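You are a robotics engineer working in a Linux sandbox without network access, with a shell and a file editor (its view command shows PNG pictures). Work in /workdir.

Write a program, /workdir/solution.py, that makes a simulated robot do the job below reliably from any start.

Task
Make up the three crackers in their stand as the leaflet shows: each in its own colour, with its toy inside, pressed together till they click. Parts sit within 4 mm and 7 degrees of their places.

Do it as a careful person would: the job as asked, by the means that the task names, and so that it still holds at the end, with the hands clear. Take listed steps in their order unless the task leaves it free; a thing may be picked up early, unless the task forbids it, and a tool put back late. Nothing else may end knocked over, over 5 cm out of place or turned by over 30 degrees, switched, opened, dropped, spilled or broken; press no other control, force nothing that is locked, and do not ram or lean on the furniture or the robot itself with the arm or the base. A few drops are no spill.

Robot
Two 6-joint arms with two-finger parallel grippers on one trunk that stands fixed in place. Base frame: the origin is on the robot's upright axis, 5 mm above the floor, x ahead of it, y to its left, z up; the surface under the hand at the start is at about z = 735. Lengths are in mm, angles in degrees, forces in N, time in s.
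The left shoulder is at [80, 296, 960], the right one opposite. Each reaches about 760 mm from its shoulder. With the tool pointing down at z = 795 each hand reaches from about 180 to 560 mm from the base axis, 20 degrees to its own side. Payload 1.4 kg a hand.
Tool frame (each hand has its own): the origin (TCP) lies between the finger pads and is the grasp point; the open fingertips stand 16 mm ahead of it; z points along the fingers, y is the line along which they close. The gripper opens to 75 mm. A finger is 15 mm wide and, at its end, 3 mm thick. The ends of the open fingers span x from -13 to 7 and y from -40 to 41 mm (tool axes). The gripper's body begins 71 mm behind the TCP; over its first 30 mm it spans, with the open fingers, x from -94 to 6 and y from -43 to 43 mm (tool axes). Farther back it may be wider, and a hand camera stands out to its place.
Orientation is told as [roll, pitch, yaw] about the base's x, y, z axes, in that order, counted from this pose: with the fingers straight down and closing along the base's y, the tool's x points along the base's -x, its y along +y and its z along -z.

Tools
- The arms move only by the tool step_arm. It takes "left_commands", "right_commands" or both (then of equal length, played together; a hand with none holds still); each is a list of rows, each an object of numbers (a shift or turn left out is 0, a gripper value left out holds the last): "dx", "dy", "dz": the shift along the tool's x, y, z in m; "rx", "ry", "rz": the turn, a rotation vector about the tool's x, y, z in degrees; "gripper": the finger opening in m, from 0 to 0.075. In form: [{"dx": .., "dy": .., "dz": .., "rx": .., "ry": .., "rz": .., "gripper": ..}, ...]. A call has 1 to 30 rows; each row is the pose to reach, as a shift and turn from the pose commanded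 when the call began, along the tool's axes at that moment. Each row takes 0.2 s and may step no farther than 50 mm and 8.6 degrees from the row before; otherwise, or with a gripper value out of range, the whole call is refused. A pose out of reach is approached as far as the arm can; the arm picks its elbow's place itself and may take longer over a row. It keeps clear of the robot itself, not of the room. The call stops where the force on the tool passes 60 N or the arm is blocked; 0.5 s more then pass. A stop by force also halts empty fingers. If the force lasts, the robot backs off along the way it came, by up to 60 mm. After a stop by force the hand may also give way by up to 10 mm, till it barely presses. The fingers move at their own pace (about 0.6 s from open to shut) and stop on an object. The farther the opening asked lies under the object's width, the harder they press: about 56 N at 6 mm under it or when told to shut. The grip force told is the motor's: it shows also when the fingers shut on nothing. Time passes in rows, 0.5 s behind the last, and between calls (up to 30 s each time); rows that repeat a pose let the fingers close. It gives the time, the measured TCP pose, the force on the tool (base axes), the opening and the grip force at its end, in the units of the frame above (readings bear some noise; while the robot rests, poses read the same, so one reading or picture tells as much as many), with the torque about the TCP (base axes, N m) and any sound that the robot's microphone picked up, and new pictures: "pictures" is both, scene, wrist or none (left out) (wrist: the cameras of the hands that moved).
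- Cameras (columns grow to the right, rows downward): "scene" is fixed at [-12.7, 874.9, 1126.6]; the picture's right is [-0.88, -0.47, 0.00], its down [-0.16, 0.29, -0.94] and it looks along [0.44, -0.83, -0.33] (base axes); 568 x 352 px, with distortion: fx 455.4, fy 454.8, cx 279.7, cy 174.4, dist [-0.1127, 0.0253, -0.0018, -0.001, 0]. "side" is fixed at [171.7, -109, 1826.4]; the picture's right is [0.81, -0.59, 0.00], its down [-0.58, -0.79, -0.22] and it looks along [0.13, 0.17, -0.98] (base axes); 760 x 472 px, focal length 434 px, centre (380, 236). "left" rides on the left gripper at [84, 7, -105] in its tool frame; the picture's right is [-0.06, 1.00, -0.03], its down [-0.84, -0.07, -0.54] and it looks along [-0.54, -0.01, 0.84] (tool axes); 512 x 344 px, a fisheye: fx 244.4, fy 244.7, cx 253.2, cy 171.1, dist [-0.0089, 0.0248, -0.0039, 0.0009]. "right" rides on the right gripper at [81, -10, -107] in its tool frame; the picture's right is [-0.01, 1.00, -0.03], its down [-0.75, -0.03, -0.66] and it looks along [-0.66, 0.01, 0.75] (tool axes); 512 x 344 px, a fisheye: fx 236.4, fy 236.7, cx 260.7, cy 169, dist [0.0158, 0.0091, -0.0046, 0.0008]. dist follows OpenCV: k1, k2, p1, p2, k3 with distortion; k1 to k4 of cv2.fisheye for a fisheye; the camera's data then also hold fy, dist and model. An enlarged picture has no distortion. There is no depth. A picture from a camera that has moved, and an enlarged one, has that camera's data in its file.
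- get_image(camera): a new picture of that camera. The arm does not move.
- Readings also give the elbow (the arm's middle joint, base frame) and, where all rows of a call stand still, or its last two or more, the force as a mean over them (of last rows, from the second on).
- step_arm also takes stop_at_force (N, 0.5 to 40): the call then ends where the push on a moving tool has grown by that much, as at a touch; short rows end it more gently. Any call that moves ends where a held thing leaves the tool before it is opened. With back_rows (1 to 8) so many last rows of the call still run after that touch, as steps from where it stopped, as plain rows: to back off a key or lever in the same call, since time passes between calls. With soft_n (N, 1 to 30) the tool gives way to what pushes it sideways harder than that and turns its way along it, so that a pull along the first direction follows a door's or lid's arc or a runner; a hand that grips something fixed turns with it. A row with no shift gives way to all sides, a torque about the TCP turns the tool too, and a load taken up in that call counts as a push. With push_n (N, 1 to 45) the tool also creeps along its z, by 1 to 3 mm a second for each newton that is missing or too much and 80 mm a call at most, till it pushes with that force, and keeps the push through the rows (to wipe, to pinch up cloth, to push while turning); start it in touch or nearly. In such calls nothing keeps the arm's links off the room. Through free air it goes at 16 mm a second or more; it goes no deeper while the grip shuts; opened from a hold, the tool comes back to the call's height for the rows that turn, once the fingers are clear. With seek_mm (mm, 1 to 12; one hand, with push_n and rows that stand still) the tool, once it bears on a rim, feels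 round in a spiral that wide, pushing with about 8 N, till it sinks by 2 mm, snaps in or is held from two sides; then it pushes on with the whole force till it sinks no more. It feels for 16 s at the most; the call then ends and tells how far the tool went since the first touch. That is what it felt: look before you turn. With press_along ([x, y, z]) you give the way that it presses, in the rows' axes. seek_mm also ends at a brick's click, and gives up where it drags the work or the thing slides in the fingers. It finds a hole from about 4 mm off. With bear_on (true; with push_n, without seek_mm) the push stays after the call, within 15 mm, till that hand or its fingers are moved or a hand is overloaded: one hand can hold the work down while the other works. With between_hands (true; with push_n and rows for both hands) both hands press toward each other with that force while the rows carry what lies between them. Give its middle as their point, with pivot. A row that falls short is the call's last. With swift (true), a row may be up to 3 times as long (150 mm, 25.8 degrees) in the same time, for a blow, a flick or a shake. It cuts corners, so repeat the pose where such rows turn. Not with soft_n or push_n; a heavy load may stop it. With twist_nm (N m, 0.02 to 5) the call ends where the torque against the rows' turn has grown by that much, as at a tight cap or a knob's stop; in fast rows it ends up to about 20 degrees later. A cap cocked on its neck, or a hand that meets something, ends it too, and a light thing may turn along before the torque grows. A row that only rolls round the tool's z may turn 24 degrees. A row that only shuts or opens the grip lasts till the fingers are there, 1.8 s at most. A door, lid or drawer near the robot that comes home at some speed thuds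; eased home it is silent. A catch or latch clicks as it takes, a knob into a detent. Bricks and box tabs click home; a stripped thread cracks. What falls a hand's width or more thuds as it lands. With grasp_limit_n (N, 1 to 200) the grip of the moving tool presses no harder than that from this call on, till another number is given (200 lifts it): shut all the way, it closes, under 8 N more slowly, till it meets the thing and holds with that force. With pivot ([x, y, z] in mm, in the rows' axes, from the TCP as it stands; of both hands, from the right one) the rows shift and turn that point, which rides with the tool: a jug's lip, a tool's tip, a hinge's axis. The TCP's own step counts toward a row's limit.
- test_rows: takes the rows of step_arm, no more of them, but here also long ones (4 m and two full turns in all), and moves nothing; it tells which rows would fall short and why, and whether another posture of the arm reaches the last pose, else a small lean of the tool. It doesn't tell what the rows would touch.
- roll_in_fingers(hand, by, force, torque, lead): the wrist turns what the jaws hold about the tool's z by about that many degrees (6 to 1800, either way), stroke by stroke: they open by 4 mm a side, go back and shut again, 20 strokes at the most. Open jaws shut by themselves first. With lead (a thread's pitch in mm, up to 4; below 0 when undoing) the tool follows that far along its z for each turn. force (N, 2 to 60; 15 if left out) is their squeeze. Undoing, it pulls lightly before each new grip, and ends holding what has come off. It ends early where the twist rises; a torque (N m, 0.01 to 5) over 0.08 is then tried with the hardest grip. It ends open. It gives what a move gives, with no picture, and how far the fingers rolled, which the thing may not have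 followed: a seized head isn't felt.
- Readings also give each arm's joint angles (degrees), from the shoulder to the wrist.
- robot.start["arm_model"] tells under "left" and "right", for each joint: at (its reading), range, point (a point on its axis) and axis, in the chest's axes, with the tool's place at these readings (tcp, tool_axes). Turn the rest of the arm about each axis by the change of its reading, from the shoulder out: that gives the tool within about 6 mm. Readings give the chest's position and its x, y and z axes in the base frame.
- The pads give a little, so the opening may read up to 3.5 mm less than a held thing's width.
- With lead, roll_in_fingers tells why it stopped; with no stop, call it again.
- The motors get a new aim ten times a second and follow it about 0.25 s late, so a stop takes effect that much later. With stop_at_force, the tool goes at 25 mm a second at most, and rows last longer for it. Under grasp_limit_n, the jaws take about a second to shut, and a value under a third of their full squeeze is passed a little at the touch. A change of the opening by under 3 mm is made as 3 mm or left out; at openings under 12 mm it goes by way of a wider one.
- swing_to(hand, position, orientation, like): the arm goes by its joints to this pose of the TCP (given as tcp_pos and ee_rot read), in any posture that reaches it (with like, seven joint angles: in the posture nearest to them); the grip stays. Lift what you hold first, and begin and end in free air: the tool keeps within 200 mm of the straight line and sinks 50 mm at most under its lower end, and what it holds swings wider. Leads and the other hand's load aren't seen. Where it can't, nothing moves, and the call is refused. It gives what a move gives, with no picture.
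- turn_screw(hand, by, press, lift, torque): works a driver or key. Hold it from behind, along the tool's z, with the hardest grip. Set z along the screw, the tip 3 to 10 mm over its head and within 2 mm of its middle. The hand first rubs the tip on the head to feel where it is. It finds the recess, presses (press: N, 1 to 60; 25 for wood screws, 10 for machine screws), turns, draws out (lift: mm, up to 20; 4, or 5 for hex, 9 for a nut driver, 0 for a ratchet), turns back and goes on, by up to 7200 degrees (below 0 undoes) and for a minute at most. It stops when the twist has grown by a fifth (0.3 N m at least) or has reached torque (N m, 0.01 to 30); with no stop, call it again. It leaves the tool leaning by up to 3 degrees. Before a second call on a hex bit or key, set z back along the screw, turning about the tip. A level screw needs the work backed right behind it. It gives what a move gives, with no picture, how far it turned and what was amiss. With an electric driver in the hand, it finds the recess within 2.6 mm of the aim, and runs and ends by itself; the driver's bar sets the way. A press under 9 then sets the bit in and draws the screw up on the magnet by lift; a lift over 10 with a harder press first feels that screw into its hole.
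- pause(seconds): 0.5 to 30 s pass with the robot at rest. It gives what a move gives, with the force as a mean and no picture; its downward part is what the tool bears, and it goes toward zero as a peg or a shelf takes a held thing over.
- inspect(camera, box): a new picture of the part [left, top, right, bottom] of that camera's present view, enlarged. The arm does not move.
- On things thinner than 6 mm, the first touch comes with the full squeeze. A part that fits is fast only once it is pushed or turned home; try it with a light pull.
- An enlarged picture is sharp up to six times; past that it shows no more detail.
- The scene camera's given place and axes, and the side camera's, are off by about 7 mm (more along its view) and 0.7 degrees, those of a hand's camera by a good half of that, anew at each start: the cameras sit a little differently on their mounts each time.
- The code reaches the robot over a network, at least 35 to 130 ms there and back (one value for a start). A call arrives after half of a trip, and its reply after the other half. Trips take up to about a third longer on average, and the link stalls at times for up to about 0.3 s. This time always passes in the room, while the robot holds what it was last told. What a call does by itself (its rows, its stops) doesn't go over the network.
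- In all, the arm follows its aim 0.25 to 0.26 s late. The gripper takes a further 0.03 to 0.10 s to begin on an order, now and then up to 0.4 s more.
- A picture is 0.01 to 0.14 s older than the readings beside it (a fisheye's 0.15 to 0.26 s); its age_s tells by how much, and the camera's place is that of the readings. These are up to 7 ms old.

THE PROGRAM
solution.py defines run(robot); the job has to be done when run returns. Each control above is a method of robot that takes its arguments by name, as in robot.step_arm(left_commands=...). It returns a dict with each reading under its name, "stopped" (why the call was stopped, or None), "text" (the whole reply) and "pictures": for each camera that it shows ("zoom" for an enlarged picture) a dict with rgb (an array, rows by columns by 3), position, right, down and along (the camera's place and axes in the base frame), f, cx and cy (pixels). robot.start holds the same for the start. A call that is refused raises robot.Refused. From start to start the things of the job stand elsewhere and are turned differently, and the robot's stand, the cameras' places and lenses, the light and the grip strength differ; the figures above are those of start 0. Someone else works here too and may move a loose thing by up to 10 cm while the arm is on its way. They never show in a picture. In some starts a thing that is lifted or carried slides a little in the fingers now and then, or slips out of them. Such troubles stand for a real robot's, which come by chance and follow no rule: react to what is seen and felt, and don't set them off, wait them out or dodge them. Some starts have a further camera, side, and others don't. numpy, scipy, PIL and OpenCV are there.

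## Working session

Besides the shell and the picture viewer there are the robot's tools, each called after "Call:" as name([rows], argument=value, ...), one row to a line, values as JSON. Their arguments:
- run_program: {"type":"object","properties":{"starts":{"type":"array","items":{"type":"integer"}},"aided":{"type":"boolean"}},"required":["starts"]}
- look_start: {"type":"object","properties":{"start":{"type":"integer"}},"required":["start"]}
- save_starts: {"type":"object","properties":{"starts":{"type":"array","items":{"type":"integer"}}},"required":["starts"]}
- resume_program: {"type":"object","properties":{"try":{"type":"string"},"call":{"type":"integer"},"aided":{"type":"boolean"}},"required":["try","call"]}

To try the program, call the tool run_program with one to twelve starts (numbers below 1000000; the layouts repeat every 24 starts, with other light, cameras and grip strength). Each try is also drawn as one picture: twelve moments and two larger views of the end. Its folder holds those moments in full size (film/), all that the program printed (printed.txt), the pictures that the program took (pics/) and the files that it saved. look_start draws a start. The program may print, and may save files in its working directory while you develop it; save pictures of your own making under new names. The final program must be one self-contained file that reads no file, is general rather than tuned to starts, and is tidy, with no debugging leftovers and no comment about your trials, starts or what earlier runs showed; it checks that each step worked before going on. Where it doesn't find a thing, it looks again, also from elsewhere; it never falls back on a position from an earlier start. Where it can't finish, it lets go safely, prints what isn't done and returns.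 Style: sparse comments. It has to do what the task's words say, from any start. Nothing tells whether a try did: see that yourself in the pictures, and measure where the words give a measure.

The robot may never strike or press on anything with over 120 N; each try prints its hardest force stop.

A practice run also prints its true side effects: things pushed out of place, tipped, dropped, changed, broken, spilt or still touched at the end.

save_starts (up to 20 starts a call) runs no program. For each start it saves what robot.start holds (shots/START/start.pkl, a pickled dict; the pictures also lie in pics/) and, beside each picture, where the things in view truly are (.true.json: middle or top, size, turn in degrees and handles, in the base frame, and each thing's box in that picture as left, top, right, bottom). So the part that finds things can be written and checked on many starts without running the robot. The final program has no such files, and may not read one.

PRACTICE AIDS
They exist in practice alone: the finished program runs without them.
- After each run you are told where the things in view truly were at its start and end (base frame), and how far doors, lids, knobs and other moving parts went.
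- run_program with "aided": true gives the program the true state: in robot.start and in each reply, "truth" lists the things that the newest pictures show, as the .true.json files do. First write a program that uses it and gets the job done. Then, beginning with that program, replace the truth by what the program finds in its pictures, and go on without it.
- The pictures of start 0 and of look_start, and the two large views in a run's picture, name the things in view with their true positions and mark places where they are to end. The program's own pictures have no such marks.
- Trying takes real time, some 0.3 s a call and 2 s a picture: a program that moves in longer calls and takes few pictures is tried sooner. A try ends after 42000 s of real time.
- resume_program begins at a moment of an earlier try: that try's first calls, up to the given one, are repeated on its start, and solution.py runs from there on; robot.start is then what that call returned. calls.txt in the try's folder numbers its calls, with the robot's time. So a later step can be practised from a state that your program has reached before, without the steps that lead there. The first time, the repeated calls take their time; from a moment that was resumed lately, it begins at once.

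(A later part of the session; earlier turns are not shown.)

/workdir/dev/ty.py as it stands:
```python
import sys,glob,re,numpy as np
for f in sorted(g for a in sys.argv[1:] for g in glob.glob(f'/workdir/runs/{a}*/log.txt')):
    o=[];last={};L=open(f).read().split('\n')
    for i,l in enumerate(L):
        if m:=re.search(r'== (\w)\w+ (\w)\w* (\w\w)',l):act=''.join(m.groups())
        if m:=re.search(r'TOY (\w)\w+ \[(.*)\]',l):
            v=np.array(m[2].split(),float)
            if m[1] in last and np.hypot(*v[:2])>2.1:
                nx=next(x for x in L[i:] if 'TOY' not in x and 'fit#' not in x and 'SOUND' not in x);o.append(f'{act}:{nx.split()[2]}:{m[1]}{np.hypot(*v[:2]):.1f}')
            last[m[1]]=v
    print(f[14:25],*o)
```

Call:
run_program(starts=[66,77,72,75,82,83,84,85,86,87,88,89], aided=true)

```text
start 66: the program ran to its end; ended at 1655 s after 1196 calls; force stops 0; side effects: none; picture: runs/026_start66/film.png
truly, at the start (base frame, mm): cracker stand middle [565.0, -52.0, 752.0], turned -92.0 degrees; red cracker foot middle [515.0, 146.0, 776.0], turned -46.0 degrees; wooden die middle [491.0, -291.0, 752.0], turned 133.0 degrees; green cracker foot middle [649.0, -16.0, 776.0], turned 150.0 degrees; little brass bell middle [549.0, -300.0, 756.0], turned -150.0 degrees; blue cracker foot middle [427.0, -129.0, 776.0], turned -118.0 degrees; toy toadstool middle [491.0, -431.0, 747.0], turned 27.0 degrees; red cracker tube middle [374.0, 171.0, 764.0], turned -43.0 degrees; red cracker crown middle [416.0, -334.0, 765.0], turned -150.0 degrees; green cracker tube middle [564.0, 215.0, 764.0], turned -109.0 degrees; green cracker crown middle [560.0, -213.0, 765.0], turned 88.0 degrees; blue cracker tube middle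 [423.0, -57.0, 764.0], turned 42.0 degrees; blue cracker crown middle [603.0, -447.0, 756.0], turned -30.0 degrees; cracker board middle [518.0, -52.0, 737.0], turned -89.0 degrees
truly, at the end (base frame, mm): cracker stand middle [566.0, -52.0, 752.0], turned -92.0 degrees; red cracker foot middle [576.0, 40.0, 784.0], turned -30.0 degrees; wooden die middle [575.0, 41.0, 830.0], turned -93.0 degrees; green cracker foot middle [573.0, -53.0, 784.0], turned 167.0 degrees; little brass bell middle [574.0, -52.0, 834.0], turned -143.0 degrees; blue cracker foot middle [568.0, -146.0, 784.0], turned -140.0 degrees; toy toadstool middle [568.0, -146.0, 833.0], turned 104.0 degrees; red cracker tube middle [576.0, 40.0, 854.0], turned 49.0 degrees; red cracker crown middle [576.0, 40.0, 923.0], turned -150.0 degrees; green cracker tube middle [573.0, -53.0, 854.0], turned -151.0 degrees; green cracker crown middle [573.0, -53.0, 923.0], turned 179.0 degrees; blue cracker tube middle [568.0, -146.0, 854.0], turned 137.0 degrees; blue cracker crown middle [568.0, -146.0, 923.0], turned 62.0 degrees
Looking again: the left arm was stopped: stopped in row 16 (left hand): the held thing left the tool; the commanded pose is now the measured one.
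All three crackers are made up.

start 77: the program ran to its end; ended at 1445 s after 1024 calls; force stops 0; side effects: none; picture: runs/026_start77/film.png
truly, at the start (base frame, mm): cracker stand middle [509.0, -69.0, 766.0], turned -87.0 degrees; red cracker foot middle [350.0, -106.0, 788.0], turned 9.0 degrees; wooden die middle [545.0, -312.0, 766.0], turned -154.0 degrees; green cracker foot middle [668.0, 275.0, 780.0], turned -81.0 degrees; little brass bell middle [325.0, -252.0, 770.0], turned 175.0 degrees; blue cracker foot middle [608.0, 25.0, 788.0], turned 68.0 degrees; toy toadstool middle [394.0, -279.0, 769.0], turned -125.0 degrees; red cracker tube middle [332.0, 30.0, 775.0], turned -102.0 degrees; red cracker crown middle [331.0, -422.0, 778.0], turned -86.0 degrees; green cracker tube middle [483.0, 96.0, 778.0], turned -111.0 degrees; green cracker crown middle [480.0, -289.0, 778.0], turned -170.0 degrees; blue cracker tube middle [493.0, 250.0, 778.0], turned 127.0 degrees; blue cracker crown middle [503.0, -425.0, 778.0], turned -24.0 degrees; cracker board middle [469.0, -90.0, 752.0], turned -98.0 degrees; cracker leaflet middle [754.0, -213.0, 880.0], turned -103.0 degrees
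truly, at the end (base frame, mm): cracker stand middle [509.0, -69.0, 766.0], turned -87.0 degrees; red cracker foot middle [510.0, 17.0, 796.0], turned -47.0 degrees; wooden die middle [510.0, 17.0, 839.0], turned -86.0 degrees; green cracker foot middle [515.0, -69.0, 796.0], turned -108.0 degrees; little brass bell middle [515.0, -70.0, 842.0], turned 178.0 degrees; blue cracker foot middle [520.0, -154.0, 796.0], turned 90.0 degrees; toy toadstool middle [521.0, -154.0, 842.0], turned 57.0 degrees; red cracker tube middle [510.0, 17.0, 860.0], turned 81.0 degrees; red cracker crown middle [510.0, 17.0, 925.0], turned 156.0 degrees; green cracker tube middle [515.0, -69.0, 860.0], turned 143.0 degrees; green cracker crown middle [515.0, -69.0, 925.0], turned 164.0 degrees; blue cracker tube middle [520.0, -154.0, 860.0], turned 83.0 degrees; blue cracker crown middle [520.0, -154.0, 925.0], turned 139.0 degrees; brass candle cup middle [530.0, -579.0, 773.0], turned -112.0 degrees
All three crackers are made up.

start 72: the program ran to its end; ended at 1546 s after 1118 calls; force stops 0; side effects: none; picture: runs/026_start72/film.png
truly, at the start (base frame, mm): cracker stand middle [549.0, 174.0, 755.0], turned -116.0 degrees; red cracker foot middle [411.0, 362.0, 780.0], turned -139.0 degrees; wooden die middle [402.0, -299.0, 747.0], turned 138.0 degrees; green cracker foot middle [352.0, 46.0, 780.0], turned 146.0 degrees; little brass bell middle [583.0, -154.0, 759.0], turned -86.0 degrees; blue cracker foot middle [441.0, 460.0, 776.0], turned 128.0 degrees; toy toadstool middle [348.0, -159.0, 759.0], turned 121.0 degrees; red cracker tube middle [366.0, 249.0, 768.0], turned -4.0 degrees; red cracker crown middle [583.0, -224.0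, 768.0], turned -42.0 degrees; green cracker tube middle [349.0, 457.0, 765.0], turned 167.0 degrees; green cracker crown middle [482.0, -129.0, 768.0], turned -9.0 degrees; blue cracker tube middle [324.0, 345.0, 767.0], turned -120.0 degrees; blue cracker crown middle [348.0, -76.0, 768.0], turned 166.0 degrees; cracker board middle [463.0, 85.0, 740.0], turned -90.0 degrees
truly, at the end (base frame, mm): cracker stand middle [549.0, 174.0, 755.0], turned -116.0 degrees; red cracker foot middle [596.0, 256.0, 788.0], turned 155.0 degrees; wooden die middle [596.0, 256.0, 835.0], turned -117.0 degrees; green cracker foot middle [555.0, 172.0, 788.0], turned -120.0 degrees; little brass bell middle [554.0, 171.0, 839.0], turned -31.0 degrees; blue cracker foot middle [514.0, 86.0, 788.0], turned 39.0 degrees; toy toadstool middle [514.0, 86.0, 838.0], turned 135.0 degrees; red cracker tube middle [596.0, 256.0, 859.0], turned 66.0 degrees; red cracker crown middle [596.0, 256.0, 929.0], turned 23.0 degrees; green cracker tube middle [555.0, 172.0, 859.0], turned 101.0 degrees; green cracker crown middle [555.0, 172.0, 929.0], turned -154.0 degrees; blue cracker tube middle [514.0, 86.0, 859.0], turned 120.0 degrees; blue cracker crown middle [514.0, 86.0, 929.0], turned -105.0 degrees
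All three crackers are made up.

start 75: the program ran to its end; ended at 2153 s after 1590 calls; force stops 0; side effects: none; picture: runs/026_start75/film.png
truly, at the start (base frame, mm): cracker stand middle [364.0, -49.0, 753.0], turned -168.0 degrees; red cracker foot middle [389.0, 323.0, 778.0], turned -178.0 degrees; wooden die middle [212.0, -346.0, 754.0], turned -130.0 degrees; green cracker foot middle [240.0, 255.0, 778.0], turned -180.0 degrees; little brass bell middle [442.0, -214.0, 758.0], turned -4.0 degrees; blue cracker foot middle [482.0, 87.0, 778.0], turned -60.0 degrees; toy toadstool middle [345.0, -341.0, 757.0], turned -106.0 degrees; red cracker tube middle [278.0, 76.0, 766.0], turned 132.0 degrees; red cracker crown middle [352.0, -211.0, 767.0], turned 46.0 degrees; green cracker tube middle [509.0, 290.0, 766.0], turned 19.0 degrees; green cracker crown middle [435.0, -392.0, 763.0], turned -16.0 degrees; blue cracker tube middle [379.0, 213.0, 766.0], turned 153.0 degrees; blue cracker crown middle [443.0, -296.0, 767.0], turned 64.0 degrees; cracker board middle [349.0, -7.0, 738.0], turned -95.0 degrees; cracker leaflet middle [676.0, 1.0, 867.0], turned -95.0 degrees
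truly, at the end (base frame, mm): cracker stand middle [365.0, -49.0, 753.0], turned -168.0 degrees; red cracker foot middle [459.0, -35.0, 787.0], turned -166.0 degrees; wooden die middle [459.0, -34.0, 834.0], turned -168.0 degrees; green cracker foot middle [366.0, -55.0, 787.0], turned -52.0 degrees; little brass bell middle [367.0, -56.0, 837.0], turned -9.0 degrees; blue cracker foot middle [275.0, -75.0, 787.0], turned -174.0 degrees; toy toadstool middle [275.0, -75.0, 837.0], turned -34.0 degrees; red cracker tube middle [459.0, -35.0, 857.0], turned 142.0 degrees; red cracker crown middle [459.0, -35.0, 928.0], turned -127.0 degrees; green cracker tube middle [366.0, -55.0, 857.0], turned 1.0 degrees; green cracker crown middle [366.0, -55.0, 928.0], turned -117.0 degrees; blue cracker tube middle [275.0, -75.0, 857.0], turned -18.0 degrees; blue cracker crown middle [275.0, -75.0, 928.0], turned -117.0 degrees; beeswax candle middle [352.0, -591.0, 749.0], turned -111.0 degrees; brass candle cup middle [413.0, -550.0, 760.0], turned -57.0 degrees; brass candle cup middle [432.0, -607.0, 759.0], turned -121.0 degrees
Looking again: the green foot does not go in.
Looking again: the die does not show in its place.
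All three crackers are made up.

start 82: the program ran to its end; ended at 1498 s after 1024 calls; force stops 0; side effects: none; picture: runs/026_start82/film.png
truly, at the start (base frame, mm): cracker stand middle [399.0, -66.0, 763.0], turned -88.0 degrees; red cracker foot middle [356.0, 187.0, 788.0], turned -9.0 degrees; wooden die middle [408.0, -379.0, 764.0], turned 175.0 degrees; green cracker foot middle [307.0, 267.0, 788.0], turned -132.0 degrees; little brass bell middle [351.0, -231.0, 767.0], turned 179.0 degrees; blue cracker foot middle [246.0, -125.0, 788.0], turned -135.0 degrees; toy toadstool middle [409.0, -282.0, 767.0], turned 97.0 degrees; red cracker tube middle [261.0, 85.0, 776.0], turned 157.0 degrees; red cracker crown middle [244.0, -262.0, 776.0], turned 75.0 degrees; green cracker tube middle [537.0, 232.0, 776.0], turned -176.0 degrees; green cracker crown middle [301.0, -376.0, 776.0], turned -67.0 degrees; blue cracker tube middle [457.0, 242.0, 776.0], turned 167.0 degrees; blue cracker crown middle [310.0, -303.0, 776.0], turned -109.0 degrees; cracker board middle [364.0, -44.0, 748.0], turned -102.0 degrees; cracker leaflet middle [696.0, -90.0, 876.0], turned -107.0 degrees
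truly, at the end (base frame, mm): cracker stand middle [399.0, -66.0, 763.0], turned -88.0 degrees; red cracker foot middle [402.0, 30.0, 796.0], turned -38.0 degrees; wooden die middle [403.0, 30.0, 843.0], turned -88.0 degrees; green cracker foot middle [406.0, -66.0, 796.0], turned 100.0 degrees; little brass bell middle [406.0, -66.0, 847.0], turned 31.0 degrees; blue cracker foot middle [409.0, -161.0, 796.0], turned 16.0 degrees; toy toadstool middle [408.0, -161.0, 847.0], turned 69.0 degrees; red cracker tube middle [402.0, 30.0, 867.0], turned 21.0 degrees; red cracker crown middle [402.0, 30.0, 938.0], turned -123.0 degrees; green cracker tube middle [406.0, -66.0, 867.0], turned 31.0 degrees; green cracker crown middle [406.0, -66.0, 938.0], turned 169.0 degrees; blue cracker tube middle [409.0, -161.0, 867.0], turned 95.0 degrees; blue cracker crown middle [409.0, -161.0, 938.0], turned -137.0 degrees; brass candle cup middle [395.0, -558.0, 768.0], turned -102.0 degrees; brass candle cup middle [377.0, -642.0, 768.0], turned -102.0 degrees; brass candle cup middle [464.0, -572.0, 768.0], turned -101.0 degrees
Looking again: the blue tube is not where it was.
All three crackers are made up.

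start 83: the program ran to its end; ended at 1693 s after 1128 calls; force stops 0; side effects: none; picture: runs/026_start83/film.png
truly, at the start (base frame, mm): cracker stand middle [429.0, -110.0, 766.0], turned -49.0 degrees; red cracker foot middle [543.0, 72.0, 789.0], turned -16.0 degrees; wooden die middle [276.0, -483.0, 758.0], turned -162.0 degrees; green cracker foot middle [279.0, -169.0, 789.0], turned -39.0 degrees; little brass bell middle [327.0, -287.0, 770.0], turned 115.0 degrees; blue cracker foot middle [370.0, 112.0, 789.0], turned 178.0 degrees; toy toadstool middle [289.0, -371.0, 769.0], turned -167.0 degrees; red cracker tube middle [571.0, 193.0, 778.0], turned 94.0 degrees; red cracker crown middle [411.0, -388.0, 778.0], turned 156.0 degrees; green cracker tube middle [459.0, 155.0, 778.0], turned -149.0 degrees; green cracker crown middle [214.0, -375.0, 778.0], turned -138.0 degrees; blue cracker tube middle [469.0, 240.0, 769.0], turned 76.0 degrees; blue cracker crown middle [389.0, -517.0, 773.0], turned -169.0 degrees; cracker board middle [396.0, -125.0, 752.0], turned -103.0 degrees; brass candle cup middle [291.0, -683.0, 764.0], turned -49.0 degrees; brass candle cup middle [453.0, -679.0, 773.0], turned -70.0 degrees
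truly, at the end (base frame, mm): cracker stand middle [429.0, -110.0, 766.0], turned -49.0 degrees; red cracker foot middle [375.0, -40.0, 797.0], turned 130.0 degrees; wooden die middle [375.0, -40.0, 841.0], turned -49.0 degrees; green cracker foot middle [434.0, -106.0, 797.0], turned -117.0 degrees; little brass bell middle [434.0, -106.0, 844.0], turned 37.0 degrees; blue cracker foot middle [493.0, -173.0, 797.0], turned 90.0 degrees; toy toadstool middle [494.0, -173.0, 844.0], turned 58.0 degrees; red cracker tube middle [375.0, -40.0, 863.0], turned 19.0 degrees; red cracker crown middle [375.0, -40.0, 929.0], turned -118.0 degrees; green cracker tube middle [434.0, -106.0, 863.0], turned 111.0 degrees; green cracker crown middle [434.0, -106.0, 929.0], turned 177.0 degrees; blue cracker tube middle [493.0, -173.0, 863.0], turned 101.0 degrees; blue cracker crown middle [493.0, -173.0, 929.0], turned -145.0 degrees; brass candle cup middle [291.0, -683.0, 764.0], turned -49.0 degrees; brass candle cup middle [356.0, -753.0, 773.0], turned -99.0 degrees; brass candle cup middle [453.0, -679.0, 773.0], turned -70.0 degrees
Looking again: the red foot is not where it was.
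All three crackers are made up.

start 84: the simulator could not run this start; take another

start 85: the program ran to its end; ended at 1693 s after 1150 calls; force stops 0; side effects: none; picture: runs/026_start85/film.png
truly, at the start (base frame, mm): cracker stand middle [375.0, 11.0, 759.0], turned 13.0 degrees; red cracker foot middle [447.0, 141.0, 783.0], turned -71.0 degrees; wooden die middle [379.0, -230.0, 760.0], turned 163.0 degrees; green cracker foot middle [316.0, 206.0, 783.0], turned 50.0 degrees; little brass bell middle [420.0, -157.0, 763.0], turned 172.0 degrees; blue cracker foot middle [384.0, 230.0, 783.0], turned -128.0 degrees; toy toadstool middle [315.0, -173.0, 763.0], turned 41.0 degrees; red cracker tube middle [509.0, 238.0, 772.0], turned -150.0 degrees; red cracker crown middle [243.0, -350.0, 769.0], turned -64.0 degrees; green cracker tube middle [485.0, 372.0, 768.0], turned 137.0 degrees; green cracker crown middle [252.0, -217.0, 772.0], turned 1.0 degrees; blue cracker tube middle [382.0, 379.0, 768.0], turned -41.0 degrees; blue cracker crown middle [466.0, -201.0, 772.0], turned -165.0 degrees; cracker board middle [381.0, -7.0, 744.0], turned -97.0 degrees; cracker leaflet middle [679.0, 2.0, 872.0], turned -95.0 degrees
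truly, at the end (base frame, mm): cracker stand middle [375.0, 12.0, 759.0], turned 13.0 degrees; red cracker foot middle [283.0, -3.0, 792.0], turned -83.0 degrees; wooden die middle [282.0, -4.0, 838.0], turned 13.0 degrees; green cracker foot middle [373.0, 18.0, 792.0], turned -137.0 degrees; little brass bell middle [374.0, 17.0, 842.0], turned -145.0 degrees; blue cracker foot middle [464.0, 39.0, 792.0], turned 169.0 degrees; toy toadstool middle [464.0, 40.0, 841.0], turned 53.0 degrees; red cracker tube middle [283.0, -3.0, 861.0], turned -26.0 degrees; red cracker crown middle [283.0, -3.0, 931.0], turned -76.0 degrees; green cracker tube middle [373.0, 18.0, 861.0], turned 28.0 degrees; green cracker crown middle [373.0, 18.0, 931.0], turned -109.0 degrees; blue cracker tube middle [464.0, 39.0, 861.0], turned -2.0 degrees; blue cracker crown middle [464.0, 39.0, 931.0], turned -128.0 degrees; brass candle cup middle [440.0, -538.0, 764.0], turned -95.0 degrees; brass candle cup middle [432.0, -623.0, 764.0], turned -95.0 degrees; brass candle cup middle [509.0, -545.0, 764.0], turned -94.0 degrees
Looking again: the green foot is not where it was.
Looking again: the right arm was stopped: stopped in row 23 (right hand): the held thing left the tool; the commanded pose is now the measured one.
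All three crackers are made up.

start 86: the program ran to its end; ended at 1697 s after 1173 calls; force stops 0; side effects: none; picture: runs/026_start86/film.png
truly, at the start (base frame, mm): cracker stand middle [484.0, -140.0, 757.0], turned -111.0 degrees; red cracker foot middle [352.0, -29.0, 779.0], turned -149.0 degrees; wooden die middle [388.0, -316.0, 758.0], turned -47.0 degrees; green cracker foot middle [612.0, 156.0, 779.0], turned 64.0 degrees; little brass bell middle [452.0, -309.0, 761.0], turned -111.0 degrees; blue cracker foot middle [518.0, 266.0, 779.0], turned 95.0 degrees; toy toadstool middle [496.0, -320.0, 761.0], turned -14.0 degrees; red cracker tube middle [606.0, -72.0, 769.0], turned -47.0 degrees; red cracker crown middle [307.0, -396.0, 769.0], turned 132.0 degrees; green cracker tube middle [532.0, -426.0, 769.0], turned 34.0 degrees; green cracker crown middle [429.0, 187.0, 769.0], turned 62.0 degrees; blue cracker tube middle [563.0, 219.0, 769.0], turned 57.0 degrees; blue cracker crown middle [446.0, -353.0, 769.0], turned 75.0 degrees; cracker board middle [473.0, -75.0, 744.0], turned -100.0 degrees
truly, at the end (base frame, mm): cracker stand middle [484.0, -140.0, 757.0], turned -111.0 degrees; red cracker foot middle [520.0, -64.0, 787.0], turned 130.0 degrees; wooden die middle [520.0, -62.0, 828.0], turned -112.0 degrees; green cracker foot middle [490.0, -142.0, 787.0], turned 23.0 degrees; little brass bell middle [491.0, -142.0, 831.0], turned -92.0 degrees; blue cracker foot middle [459.0, -219.0, 787.0], turned 64.0 degrees; toy toadstool middle [459.0, -220.0, 831.0], turned -4.0 degrees; red cracker tube middle [520.0, -64.0, 849.0], turned 18.0 degrees; red cracker crown middle [520.0, -64.0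, 911.0], turned 170.0 degrees; green cracker tube middle [490.0, -142.0, 849.0], turned 61.0 degrees; green cracker crown middle [490.0, -142.0, 911.0], turned 144.0 degrees; blue cracker tube middle [459.0, -219.0, 849.0], turned 48.0 degrees; blue cracker crown middle [459.0, -219.0, 911.0], turned -139.0 degrees; brass candle cup middle [459.0, -661.0, 766.0], turned -88.0 degrees; brass candle cup middle [510.0, -598.0, 766.0], turned -145.0 degrees
Looking again: a toy is nowhere to be seen.
Looking again: the left arm was stopped: stopped in row 6 (left hand): the held thing left the tool; the commanded pose is now the measured one.
All three crackers are made up.

start 87: the program ran to its end; ended at 1405 s after 1010 calls; force stops 0; side effects: none; picture: runs/026_start87/film.png
truly, at the start (base frame, mm): cracker stand middle [432.0, 0.0, 760.0], turned -83.0 degrees; red cracker foot middle [466.0, 279.0, 782.0], turned -29.0 degrees; wooden die middle [326.0, -240.0, 760.0], turned 94.0 degrees; green cracker foot middle [516.0, 30.0, 782.0], turned -20.0 degrees; little brass bell middle [470.0, -270.0, 763.0], turned -9.0 degrees; blue cracker foot middle [332.0, 6.0, 782.0], turned 63.0 degrees; toy toadstool middle [344.0, -199.0, 763.0], turned -109.0 degrees; red cracker tube middle [225.0, 271.0, 771.0], turned 68.0 degrees; red cracker crown middle [536.0, -336.0, 771.0], turned 109.0 degrees; green cracker tube middle [416.0, 348.0, 771.0], turned -160.0 degrees; green cracker crown middle [415.0, -317.0, 772.0], turned -128.0 degrees; blue cracker tube middle [338.0, 156.0, 771.0], turned 146.0 degrees; blue cracker crown middle [459.0, -384.0, 768.0], turned -59.0 degrees; cracker board middle [388.0, -21.0, 746.0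], turned -81.0 degrees; cracker leaflet middle [680.0, 47.0, 874.0], turned -82.0 degrees; brass candle cup middle [642.0, -438.0, 766.0], turned -64.0 degrees
truly, at the end (base frame, mm): cracker stand middle [433.0, 0.0, 760.0], turned -83.0 degrees; red cracker foot middle [429.0, 85.0, 789.0], turned -74.0 degrees; wooden die middle [428.0, 86.0, 831.0], turned -85.0 degrees; green cracker foot middle [439.0, 1.0, 789.0], turned -45.0 degrees; little brass bell middle [440.0, 0.0, 834.0], turned 28.0 degrees; blue cracker foot middle [449.0, -83.0, 789.0], turned 80.0 degrees; toy toadstool middle [450.0, -82.0, 834.0], turned 88.0 degrees; red cracker tube middle [429.0, 85.0, 852.0], turned 27.0 degrees; red cracker crown middle [429.0, 85.0, 915.0], turned -173.0 degrees; green cracker tube middle [439.0, 1.0, 852.0], turned 36.0 degrees; green cracker crown middle [439.0, 1.0, 915.0], turned 129.0 degrees; blue cracker tube middle [449.0, -83.0, 852.0], turned 36.0 degrees; blue cracker crown middle [449.0, -83.0, 915.0], turned -130.0 degrees
All three crackers are made up.

start 88: the program ran to its end; ended at 1204 s after 836 calls; force stops 0; side effects: none; picture: runs/026_start88/film.png
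truly, at the start (base frame, mm): cracker stand middle [337.0, -4.0, 767.0], turned 128.0 degrees; red cracker foot middle [363.0, 221.0, 790.0], turned -129.0 degrees; wooden die middle [279.0, -198.0, 767.0], turned 164.0 degrees; green cracker foot middle [270.0, 163.0, 790.0], turned 123.0 degrees; little brass bell middle [467.0, -164.0, 771.0], turned -78.0 degrees; blue cracker foot middle [427.0, 249.0, 790.0], turned -50.0 degrees; toy toadstool middle [310.0, -224.0, 770.0], turned 112.0 degrees; red cracker tube middle [444.0, 375.0, 779.0], turned 178.0 degrees; red cracker crown middle [258.0, -280.0, 779.0], turned 164.0 degrees; green cracker tube middle [284.0, 321.0, 779.0], turned -119.0 degrees; green cracker crown middle [384.0, -166.0, 779.0], turned 118.0 degrees; blue cracker tube middle [346.0, 371.0, 779.0], turned 70.0 degrees; blue cracker crown middle [435.0, -291.0, 779.0], turned 146.0 degrees; cracker board middle [347.0, 39.0, 752.0], turned -92.0 degrees; cracker leaflet middle [696.0, 75.0, 880.0], turned -97.0 degrees; brass candle cup middle [458.0, -456.0, 771.0], turned -93.0 degrees
truly, at the end (base frame, mm): cracker stand middle [337.0, -4.0, 767.0], turned 128.0 degrees; red cracker foot middle [387.0, -77.0, 797.0], turned 129.0 degrees; wooden die middle [387.0, -77.0, 841.0], turned 128.0 degrees; green cracker foot middle [333.0, -7.0, 797.0], turned 161.0 degrees; little brass bell middle [333.0, -7.0, 844.0], turned -70.0 degrees; blue cracker foot middle [278.0, 60.0, 797.0], turned -82.0 degrees; toy toadstool middle [279.0, 60.0, 844.0], turned 121.0 degrees; red cracker tube middle [387.0, -77.0, 863.0], turned 17.0 degrees; red cracker crown middle [387.0, -77.0, 928.0], turned -122.0 degrees; green cracker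 tube middle [333.0, -7.0, 863.0], turned -33.0 degrees; green cracker crown middle [333.0, -7.0, 928.0], turned -140.0 degrees; blue cracker tube middle [278.0, 60.0, 863.0], turned 0.0 degrees; blue cracker crown middle [278.0, 60.0, 928.0], turned -96.0 degrees; brass candle cup middle [454.0, -544.0, 771.0], turned -90.0 degrees; brass candle cup middle [458.0, -456.0, 771.0], turned -93.0 degrees; brass candle cup middle [517.0, -472.0, 771.0], turned -83.0 degrees
All three crackers are made up.

start 89: the program ran to its end; ended at 1410 s after 980 calls; force stops 0; side effects: none; picture: runs/026_start89/film.png
truly, at the start (base frame, mm): cracker stand middle [473.0, 70.0, 751.0], turned -96.0 degrees; red cracker foot middle [559.0, 49.0, 773.0], turned -144.0 degrees; wooden die middle [361.0, -120.0, 752.0], turned 169.0 degrees; green cracker foot middle [298.0, 285.0, 768.0], turned 169.0 degrees; little brass bell middle [450.0, -308.0, 746.0], turned -26.0 degrees; blue cracker foot middle [471.0, 453.0, 768.0], turned 84.0 degrees; toy toadstool middle [456.0, -79.0, 754.0], turned 66.0 degrees; red cracker tube middle [553.0, 303.0, 762.0], turned -21.0 degrees; red cracker crown middle [401.0, -213.0, 763.0], turned 159.0 degrees; green cracker tube middle [644.0, 561.0, 754.0], turned -118.0 degrees; green cracker crown middle [345.0, -344.0, 754.0], turned -139.0 degrees; blue cracker tube middle [371.0, 181.0, 762.0], turned -157.0 degrees; blue cracker crown middle [543.0, -262.0, 763.0], turned 24.0 degrees; cracker board middle [447.0, 76.0, 738.0], turned -92.0 degrees
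truly, at the end (base frame, mm): cracker stand middle [473.0, 70.0, 751.0], turned -96.0 degrees; red cracker foot middle [488.0, 151.0, 780.0], turned -130.0 degrees; wooden die middle [489.0, 151.0, 821.0], turned -96.0 degrees; green cracker foot middle [479.0, 70.0, 780.0], turned -105.0 degrees; little brass bell middle [479.0, 70.0, 824.0], turned 59.0 degrees; blue cracker foot middle [470.0, -12.0, 780.0], turned -22.0 degrees; toy toadstool middle [472.0, -11.0, 823.0], turned 41.0 degrees; red cracker tube middle [488.0, 151.0, 841.0], turned 34.0 degrees; red cracker crown middle [488.0, 151.0, 903.0], turned -146.0 degrees; green cracker tube middle [479.0, 70.0, 841.0], turned 81.0 degrees; green cracker crown middle [479.0, 70.0, 903.0], turned 38.0 degrees; blue cracker tube middle [470.0, -12.0, 841.0], turned 24.0 degrees; blue cracker crown middle [470.0, -12.0, 903.0], turned -145.0 degrees; brass candle cup middle [516.0, -437.0, 757.0], turned -93.0 degrees
All three crackers are made up.
```

```bash
cd /workdir && cp -r src /workdir/dev/src_026 && cd dev && grep -n "GRASP\|PRINT\|TOY\|CHECK\|TAMP\|SOUND\|SET DOWN" ../runs/026_start75/log.txt | cut -c1-150 | sed -n 1,50p; python ty.py 026; python bl.py 026
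```

```text
16:[76 148s] == GRASP red foot left cost 4.1 final True lean 21 open 66
56:[130 225s]   CHECK red foot True clicked False TRUE [-0.9  0.6  0.7] tilt 0 base [364.0, -49.0, 753.0] 0
58:[132 235s] == GRASP blue foot left cost 4.2 final True lean 21 open 66
92:[171 294s]   CHECK blue foot True clicked False TRUE [-0.7 -1.   0.7] tilt 0 base [364.0, -49.0, 753.0] 0
94:[173 306s] == GRASP green foot left cost 4.3 final True lean 10 open 66
448:[589 709s] PRINT Looking again: the green foot does not go in. insert < place < step < work
450:[593 717s]   SET DOWN None state5
456:[662 819s] == GRASP green foot left cost 5.6 final True lean 30 open 66
527:[755 936s]   CHECK green foot True clicked False TRUE [-0.3  0.3  0.7] tilt 0 base [365.0, -49.0, 753.0] 0
529:[757 947s] == GRASP bell right cost 3.7 final True lean 14 open 45
581:[819 1016s]   CHECK bell True clicked False TRUE [ 0.  -1.  -0.6] tilt 0 base [366.0, -55.0, 787.0] 0
582:[820 1020s] TOY green [ 0. -1.  0.]
584:[821 1025s] == GRASP toadstool right cost 4.0 final True lean 9 open 45
624:[871 1081s]   CHECK toadstool True clicked False TRUE [ 1.   1.  -0.3] tilt 0 base [274.0, -76.0, 787.0] 0
625:[872 1085s] TOY blue [1. 1. 0.]
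627:[873 1089s] == GRASP die right cost 16.3 final True lean 33 open 33
662:[920 1143s]   CHECK die True clicked False TRUE [1.  0.  0.3] tilt 0 base [458.0, -35.0, 787.0] 0
663:[921 1149s] TOY red [1. 0. 0.]
665:[922 1153s] == GRASP blue tube left cost 6.0 final True lean 20 open 66
720:[986 1244s]   CHECK blue tube False clicked False TRUE [0.  0.  1.3] tilt 0 base [274.0, -76.0, 787.0] 0
722:[988 1255s] == TAMP blue tube
731:[1007 1280s] SOUND heard: snap
744:[1019 1292s]   CHECK blue tube True clicked True TRUE [ 0.   0.  -0.7] tilt 0 base [274.0, -76.0, 787.0] 0
746:[1021 1300s] == GRASP red tube left cost 5.2 final True lean 31 open 66
762:[1040 1340s] PRINT Looking again: the die does not show in its place. check_toy < place < step < work
764:[1044 1347s]   SET DOWN None state14
771:[1114 1448s] == GRASP die right cost 7.4 final True lean 22 open 33
806:[1157 1505s]   CHECK die True clicked False TRUE [1.  0.  0.3] tilt 0 base [458.0, -35.0, 787.0] 0
808:[1159 1514s] == GRASP red tube left cost 4.4 final True lean 31 open 66
852:[1208 1583s]   CHECK red tube False clicked False TRUE [0.  0.  1.3] tilt 0 base [458.0, -35.0, 787.0] 0
854:[1210 1591s] == TAMP red tube
863:[1232 1621s] SOUND heard: snap
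876:[1244 1633s]   CHECK red tube True clicked True TRUE [ 0.   0.  -0.7] tilt 0 base [459.0, -35.0, 787.0] 0
878:[1246 1644s] == GRASP green tube left cost 7.4 final True lean 23 open 66
931:[1304 1712s]   CHECK green tube False clicked False TRUE [0.  0.  1.3] tilt 0 base [366.0, -55.0, 787.0] 0
933:[1306 1720s] == TAMP green tube
943:[1326 1746s] SOUND heard: snap
956:[1338 1758s]   CHECK green tube True clicked True TRUE [ 0.   0.  -0.7] tilt 0 base [366.0, -55.0, 787.0] 0
958:[1340 1767s] == GRASP red crown right cost 8.1 final True lean 11 open 66
998:[1392 1844s]   CHECK red crown False clicked False TRUE [-1.   0.   1.3] tilt 0 base [459.0, -35.0, 857.0] 0
1000:[1394 1854s] == TAMP red crown
1012:[1411 1878s] SOUND heard: snap
1025:[1423 1890s]   CHECK red crown True clicked True TRUE [0.  0.  0.3] tilt 0 base [459.0, -35.0, 857.0] 0
1027:[1425 1900s] == GRASP blue crown right cost 9.6 final True lean 15 open 66
1062:[1471 1972s]   CHECK blue crown False clicked False TRUE [0.  0.  1.3] tilt 0 base [275.0, -76.0, 857.0] 0
1064:[1473 1982s] == TAMP blue crown
1076:[1495 2010s] SOUND heard: snap
1090:[1507 2022s]   CHECK blue crown True clicked True TRUE [0.  0.  0.3] tilt 0 base [275.0, -75.0, 857.0] 0
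1092:[1509 2030s] == GRASP green crown right cost 17.2 final True lean 13 open 66
1126:[1554 2098s]   CHECK green crown False clicked False TRUE [0.  0.  1.3] tilt 0 base [366.0, -55.0, 857.0] 0
026_start66 Trtu:final:r2.2
026_start72
026_start75
026_start77
026_start82
026_start83
026_start85
026_start86
026_start87
026_start88
026_start89
  026_start66 t21 t21 t21 c19 c25 c27 |   026_start72 t18 t18 t18 c15 c21 c18 |   026_start75 t18 t18 t21 c21 c21 c18 |   026_start77 t15 t15 t15 c39 c25 c30 |   026_start82 t21 t21 t21 c12 c12 c12 |   026_start83 t15 t15 t15 c27 c30 c39 |   026_start85 t18 t21 t21 c30 c42 c21 |   026_start86 t18 t18 t18 c12 c12 c12 |   026_start87 t18 t21 t18 c36 c39 c36 |   026_start88 t18 t18 t18 c15 c21 c18 |   026_start89 t18 t15 t18 c18 c18 c15 | 
[ 42.38 196.21  42.    25.    17.53] 026_start77
[ 39.76 190.86  36.    30.    17.59] 026_start66
[ 39.47 181.79  45.    20.    15.13] 026_start77
[ 39.35 184.4   39.    25.    16.28] 026_start77
[ 38.22 193.5   30.    40.    18.05] 026_start66
[ 42.38 196.21  42.    25.    17.53] 026_start77
[ 38.22 193.5   30.    40.    18.05] 026_start66
[ 39.76 190.86  36.    30.    17.59] 026_start66
[ 36.61 189.1   27.    40.    18.27] 026_start66
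[ 39.35 184.4   39.    25.    16.28] 026_start77
```

View /workdir/runs/026_start75/film.png

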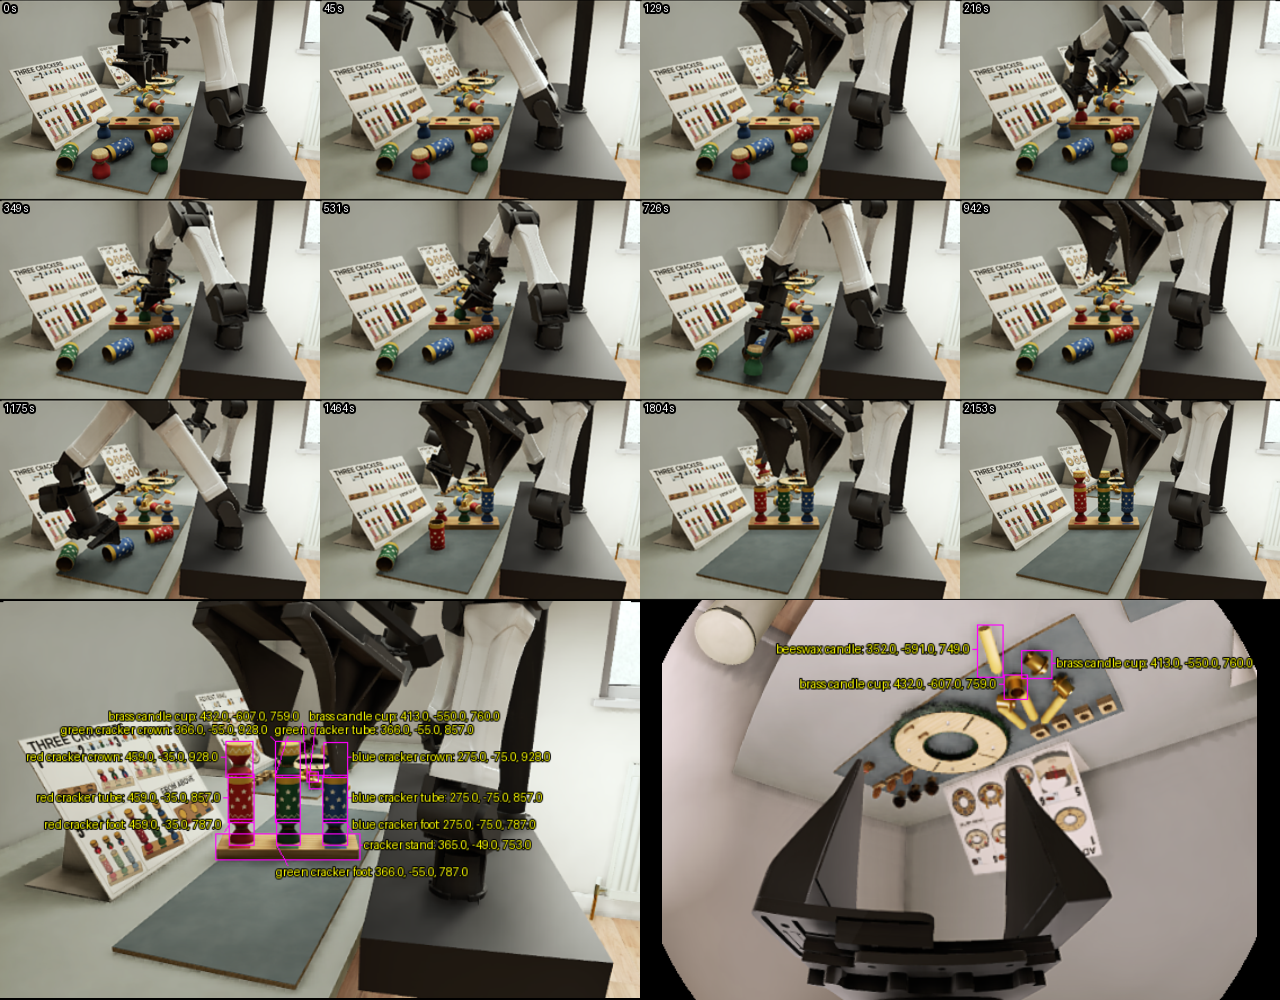

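```bash
cd /workdir/dev && sed -n '94,448p' ../runs/026_start75/log.txt | grep -v "fit#" | cut -c1-165 | head -40; sed -n '100,124p' ../runs/026_start75/log.txt | cut -c1-140;  sed -n '750,762p' ../runs/026_start75/log.txt | cut -c1-165
```

```text
[173 306s] == GRASP green foot left cost 4.3 final True lean 10 open 66
[180 322s]   grasped True gap 47.4 of 48.4 [ 0.5 -0.5 -0.2]
[189 338s]   sight [ 3.3 43.2  0.4] [-1.7  2.6 43.2] TRUE [-2.3  2.3 43.7] tilt 0 base [364.0, -49.0, 753.0] 0 lean 10 watch [331.  11.  44.]
[199 347s]   sight [ 2.  17.6  1.5] [ 0.6  1.  17.6] TRUE [-0.3 -0.7 18.7] tilt 0 base [364.0, -49.0, 753.0] 0 lean 10 watch [331.  11.  45.]
[210 357s]   sight [ 2.8 15.2  1.4] [-1.9  1.  15.2] TRUE [-2.3  0.3 15.7] tilt 2 base [364.0, -49.0, 753.0] 0 lean 8 watch [331.  11.  45.]
[217 364s]   sight [ 1.2 13.7  1.4] [-0.3  0.6 13.7] TRUE [-1.3 -0.7 14.7] tilt 1 base [364.0, -49.0, 753.0] 0 lean 10 watch [332.  11.  45.]
[222 368s]   sight [ 1.2 14.1  1.7] [ 0.2  0.2 14. ] TRUE [-0.3 -1.7 14.7] tilt 1 base [364.0, -49.0, 753.0] 0 lean 8 watch [331.  11.  45.]
[229 374s]   sight [ 1.4 15.2  0.7] [ 1.   0.5 15.2] TRUE [-0.3 -1.7 16.7] tilt 3 base [364.0, -49.0, 753.0] 0 lean 8 watch [332.  11.  44.]
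[230 377s]   ease -0.6 [ 4.1 11.2  1.1] out 1.8 F [ 0.4 -1.4  6.5]
[233 379s]   sight [ 2.9 11.3  0.7] [ 2.4  1.2 11.3] TRUE [ 0.7 -1.7 12.7] tilt 4 base [364.0, -49.0, 753.0] 0 lean 9 watch [333.  11.  42.]
[237 382s]   sight [ 1.7 19.   0.9] [ 0.8  0.9 19. ] TRUE [-1.3 -2.7 19.7] tilt 5 base [364.0, -49.0, 753.0] 0 lean 8 watch [332.  11.  41.]
[248 393s]   sight [ 1.1 13.7  0.1] [-0.6  1.  13.7] TRUE [-2.3 -2.7 14.7] tilt 6 base [364.0, -49.0, 753.0] 0 lean 8 watch [332.  11.  40.]
[254 398s]   sight [ 3.3 16.1  2.5] [-1.  -1.5 16. ] TRUE [-2.3 -3.7 16.7] tilt 6 base [364.0, -49.0, 753.0] 0 lean 8 watch [332.  11.  41.]
[259 402s]   sight [ 1.1 14.4  1.2] [ 0.6 -0.1 14.4] TRUE [-1.3 -2.7 15.7] tilt 4 base [364.0, -49.0, 753.0] 0 lean 9 watch [332.  11.  43.]
[270 413s]   sight [ 1.  13.6  0.5] [ 0.2  0.7 13.6] TRUE [-1.3 -2.7 14.7] tilt 5 base [364.0, -49.0, 753.0] 0 lean 8 watch [332.  11.  41.]
[271 416s]   ease -0.6 [ 3.4 10.4  1. ] out -1.0 F [-1.   0.1  6. ]
[274 418s]   sight [ 0.9 11.2  3.3] [ 1.2  2.  11.1] TRUE [-0.3 -0.7 11.7] tilt 8 base [364.0, -49.0, 753.0] 0 lean 9 watch [332.  11.  40.]
[280 423s]   sight [ 0.3 19.4  0.5] [ 0.1 -0.1 19.4] TRUE [-1.3 -2.7 20.7] tilt 5 base [364.0, -49.0, 753.0] 0 lean 12 watch [332.  11.  42.]
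[290 432s]   sight [ 1.  14.7  0.8] [ 0.4  0.3 14.6] TRUE [-1.3 -2.7 15.7] tilt 5 base [364.0, -49.0, 753.0] 0 lean 12 watch [332.  11.  41.]
[297 440s]   sight [ 1.1 14.4  1. ] [ 0.3  0.4 14.4] TRUE [-1.3 -3.7 15.7] tilt 6 base [364.0, -49.0, 753.0] 0 lean 12 watch [332.  11.  40.]
[305 448s]   sight [ 0.  14.6  0.2] [ 0.  -0.1 14.6] TRUE [-2.3 -2.7 14.7] tilt 7 base [364.0, -49.0, 753.0] 0 lean 11 watch [332.  11.  38.]
[306 451s]   ease -0.6 [ 1.  10.8  0.1] out 1.0 F [-1.   0.8  5.1]
[309 452s]   sight [ 0.8 11.6  1.3] [ 0.4 -0.1 11.6] TRUE [-1.3 -4.7 12.7] tilt 7 base [364.0, -49.0, 753.0] 0 lean 12 watch [332.  11.  38.]
[316 458s]   sight [ 2.4 19.6  1.7] [ 0.8  1.1 19.6] TRUE [-1.3 -3.7 19.7] tilt 8 base [364.0, -49.0, 753.0] 0 lean 11 watch [331.  11.  36.]
[327 469s]   sight [24.8 19.4 22.8] [-9.5 -5.5 16.7] TRUE [-1.3 -5.7 16.7] tilt 10 base [364.0, -49.0, 753.0] 0 lean 10 watch [331.  11.  37.]
[337 480s]   sight [ 2.3 17.4  1.3] [-1.4 -0.7 17.4] TRUE [ 6.7 -0.7 18.7] tilt 16 base [364.0, -49.0, 753.0] 0 lean 32 watch [332.  11.  22.]
[345 489s] RESYNC left [ 0.3  3.1  0.8 -2.6  0.6 -0.7] [-64.2  46.1  85.7  41.7 -32.3  91.8] ['line', 'settle', 'lower', 'insert', 'place', 'step']
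[348 490s]   sight [ 0.8 20.9  0.4] [-0.2 -0.9 20.9] TRUE [ 7.7 -0.7 21.7] tilt 18 base [364.0, -50.0, 753.0] 0 lean 33 watch [332.  11.  21.]
[349 495s] RESYNC left [ 0.2  4.6  1.9 -5.2  0.  -1. ] [-64.3  46.4  85.5  41.6 -32.4  92.8] ['line', 'ease', 'ease_down', 'insert', 'place']
[350 496s]   ease -0.6 [ 1.3 20.4  0.8] out 1.2 F [ 0.5 -1.7  0.9]
[353 497s]   sight [ 1.3 18.4  0.9] [-0.1 -1.8 18.4] TRUE [ 8.7 -1.7 21.7] tilt 18 base [364.0, -50.0, 753.0] 0 lean 33 watch [333.  11.  27.]
[360 503s]   sight [ 1.4 20.5  0.1] [ 1.1  0.8 20.5] TRUE [ 9.7  1.3 23.7] tilt 18 base [364.0, -50.0, 753.0] 0 lean 33 watch [332.  11.  20.]
[364 508s] RESYNC left [-0.3  3.1  0.9  0.3  0.6 -0.7] [-64.1  45.6  86.7  40.3 -32.1  93. ] ['line', 'settle', 'lower', 'insert', 'place', 'step']
[366 510s] RESYNC left [-0.3  3.1  0.9 -0.1  0.6 -0.8] [-64.2  45.6  86.7  40.2 -32.1  93. ] ['line', 'settle', 'lower', 'insert', 'place', 'step']
[373 515s]   sight [ 3.1 21.   0.9] [ 2.2 -1.3 21. ] TRUE [10.7 -0.7 21.7] tilt 18 base [364.0, -50.0, 753.0] 0 lean 33 watch [331.  11.  22.]
[376 518s] RESYNC left [-0.4  3.2  1.7 -2.5  1.1 -1.2] [-64.2  45.8  86.4  40.5 -32.1  92.9] ['line', 'settle', 'lower', 'insert', 'place', 'step']
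[378 520s] RESYNC left [-0.3  3.2  1.7 -2.5  1.1 -1.2] [-64.2  45.8  86.4  40.4 -32.1  92.9] ['line', 'settle', 'lower', 'insert', 'place', 'step']
[380 522s] RESYNC left [-0.3  3.2  1.7 -2.4  1.1 -1.2] [-64.2  45.8  86.4  40.4 -32.1  93. ] ['line', 'settle', 'lower', 'insert', 'place', 'step']
[382 524s] RESYNC left [-0.4  3.2  1.7 -2.5  1.1 -1.2] [-64.2  45.8  86.4  40.4 -32.1  92.9] ['line', 'settle', 'lower', 'insert', 'place', 'step']
[384 526s] RESYNC left [-0.3  3.3  1.6 -2.3  1.2 -1.3] [-64.2  45.7  86.5  40.3 -32.2  93. ] ['line', 'settle', 'lower', 'insert', 'place', 'step']
[189 338s]    fit#73 locate stand n1 s0.69 d[ 0.3  0.5 -0. ] a0.0 tilt0.2
[189 338s]    fit#74 locate green foot n1 s0.79 d[ 1.7  1.5 -2.2] a0.4 tilt0.4
[189 338s]    fit#75 locate stand n1 s0.92 d[ 1.7  1.2 -1.7] a0.2 tilt0.1
[189 338s]   sight [ 3.3 43.2  0.4] [-1.7  2.6 43.2] TRUE [-2.3  2.3 43.7] tilt 0 base [364.0, -49.0, 753.0] 0 lean 10 watch [331.  11.  44.
[199 347s]    fit#76 feel green foot n1 s0.88 d[1.8 0.7 1.1] a2.3 tilt2.1
[199 347s]    fit#77 locate green foot n1 s0.89 d[ 0. -0.  0.] a0.0 tilt2.1
[199 347s]    fit#78 locate stand n1 s0.68 d[0.  0.4 0.5] a0.0 tilt0.2
[199 347s]    fit#79 locate green foot n1 s0.79 d[-0.3  0.5 -3.5] a1.8 tilt0.3
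[199 347s]    fit#80 locate stand n1 s0.92 d[ 1.2  0.9 -1.6] a0.2 tilt0.1
[199 347s]   sight [ 2.  17.6  1.5] [ 0.6  1.  17.6] TRUE [-0.3 -0.7 18.7] tilt 0 base [364.0, -49.0, 753.0] 0 lean 10 watch [331.  11.  45.
[210 357s]    fit#81 feel green foot n1 s0.96 d[-1.9 -0.6 -0.7] a1.5 tilt1.5
[210 357s]    fit#82 locate green foot n1 s0.96 d[-0.  0.  0.] a0.0 tilt1.5
[210 357s]    fit#83 locate stand n1 s0.71 d[-0.4  0.5 -0. ] a0.0 tilt0.2
[210 357s]    fit#84 locate green foot n1 s0.77 d[ 1.4  1.2 -2.2] a0.5 tilt1.4
[210 357s]    fit#85 locate stand n1 s0.94 d[ 1.   0.7 -1.4] a0.2 tilt0.1
[210 357s]   sight [ 2.8 15.2  1.4] [-1.9  1.  15.2] TRUE [-2.3  0.3 15.7] tilt 2 base [364.0, -49.0, 753.0] 0 lean 8 watch [331.  11.  45.]
[217 364s]    fit#86 feel green foot n1 s0.92 d[1.7 0.5 0.9] a2.2 tilt2.2
[217 364s]    fit#87 locate green foot n1 s0.87 d[ 0. -0. -0.] a0.1 tilt2.2
[217 364s]    fit#88 locate stand n1 s0.71 d[0.  0.5 0.4] a0.1 tilt0.2
[217 364s]    fit#89 locate green foot n1 s0.74 d[-0.8  0.9 -3.5] a1.9 tilt0.4
[217 364s]    fit#90 locate stand n1 s0.94 d[ 1.1  0.9 -1.5] a0.2 tilt0.1
[217 364s]   sight [ 1.2 13.7  1.4] [-0.3  0.6 13.7] TRUE [-1.3 -0.7 14.7] tilt 1 base [364.0, -49.0, 753.0] 0 lean 10 watch [332.  11.  45.
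[222 368s]    fit#91 feel green foot n1 s0.77 d[-0.6  0.6  0.1] a1.3 tilt1.2
[222 368s]    fit#92 locate green foot n1 s0.84 d[0.  0.3 0. ] a0.6 tilt1.7
[222 368s]    fit#93 locate stand n1 s0.72 d[-0.2  0.9  0. ] a0.1 tilt0.2
[1038 1340s]    fit#511 feel red tube n1 s0.73 d[ 0.1 -0.6  0. ] a0.4 tilt1.4
[1038 1340s]    fit#512 locate red tube n1 s0.73 d[ 0. -0.  0.] a0.0 tilt1.4
[1038 1340s]    fit#513 locate red foot n1 s0.00 d[0. 0. 0.] a0.0 tilt0.0
[1038 1340s]    fit#514 locate red foot n1 s0.00 d[0. 0. 0.] a0.0 tilt0.0
[1038 1340s]    fit#515 locate red tube n1 s0.91 d[ 1.8  3.5 -2.4] a0.5 tilt1.0
[1038 1340s]    fit#516 locate red foot n1 s0.84 d[ 0.   0.  -1.9] a0.1 tilt0.1
[1038 1340s]   sight [ 6.9 56.3  1. ] [-2.9  5.6 56.3] TRUE [-2.   5.  54.3] tilt 1 base [458.0, -35.0, 787.0] 0 lean 59 watch [266.  23.  97.]
[1040 1340s]    fit#517 locate die n1 s0.95 d[-0.7 -2.9  1.2] a0.9 tilt0.8
[1040 1340s]    fit#518 locate red foot n1 s0.00 d[0. 0. 0.] a0.0 tilt0.0
[1040 1340s]    fit#519 locate red foot n1 s0.00 d[0. 0. 0.] a0.0 tilt0.0
[1040 1340s]    fit#520 locate die n1 s1.00 d[ 1.4  0.7 -0.4] a0.4 tilt0.2
[1040 1340s]    fit#521 locate red foot n1 s0.94 d[-0.6 -0.2 -1.3] a0.1 tilt0.1
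[1040 1340s] PRINT Looking again: the die does not show in its place. check_toy < place < step < work
```

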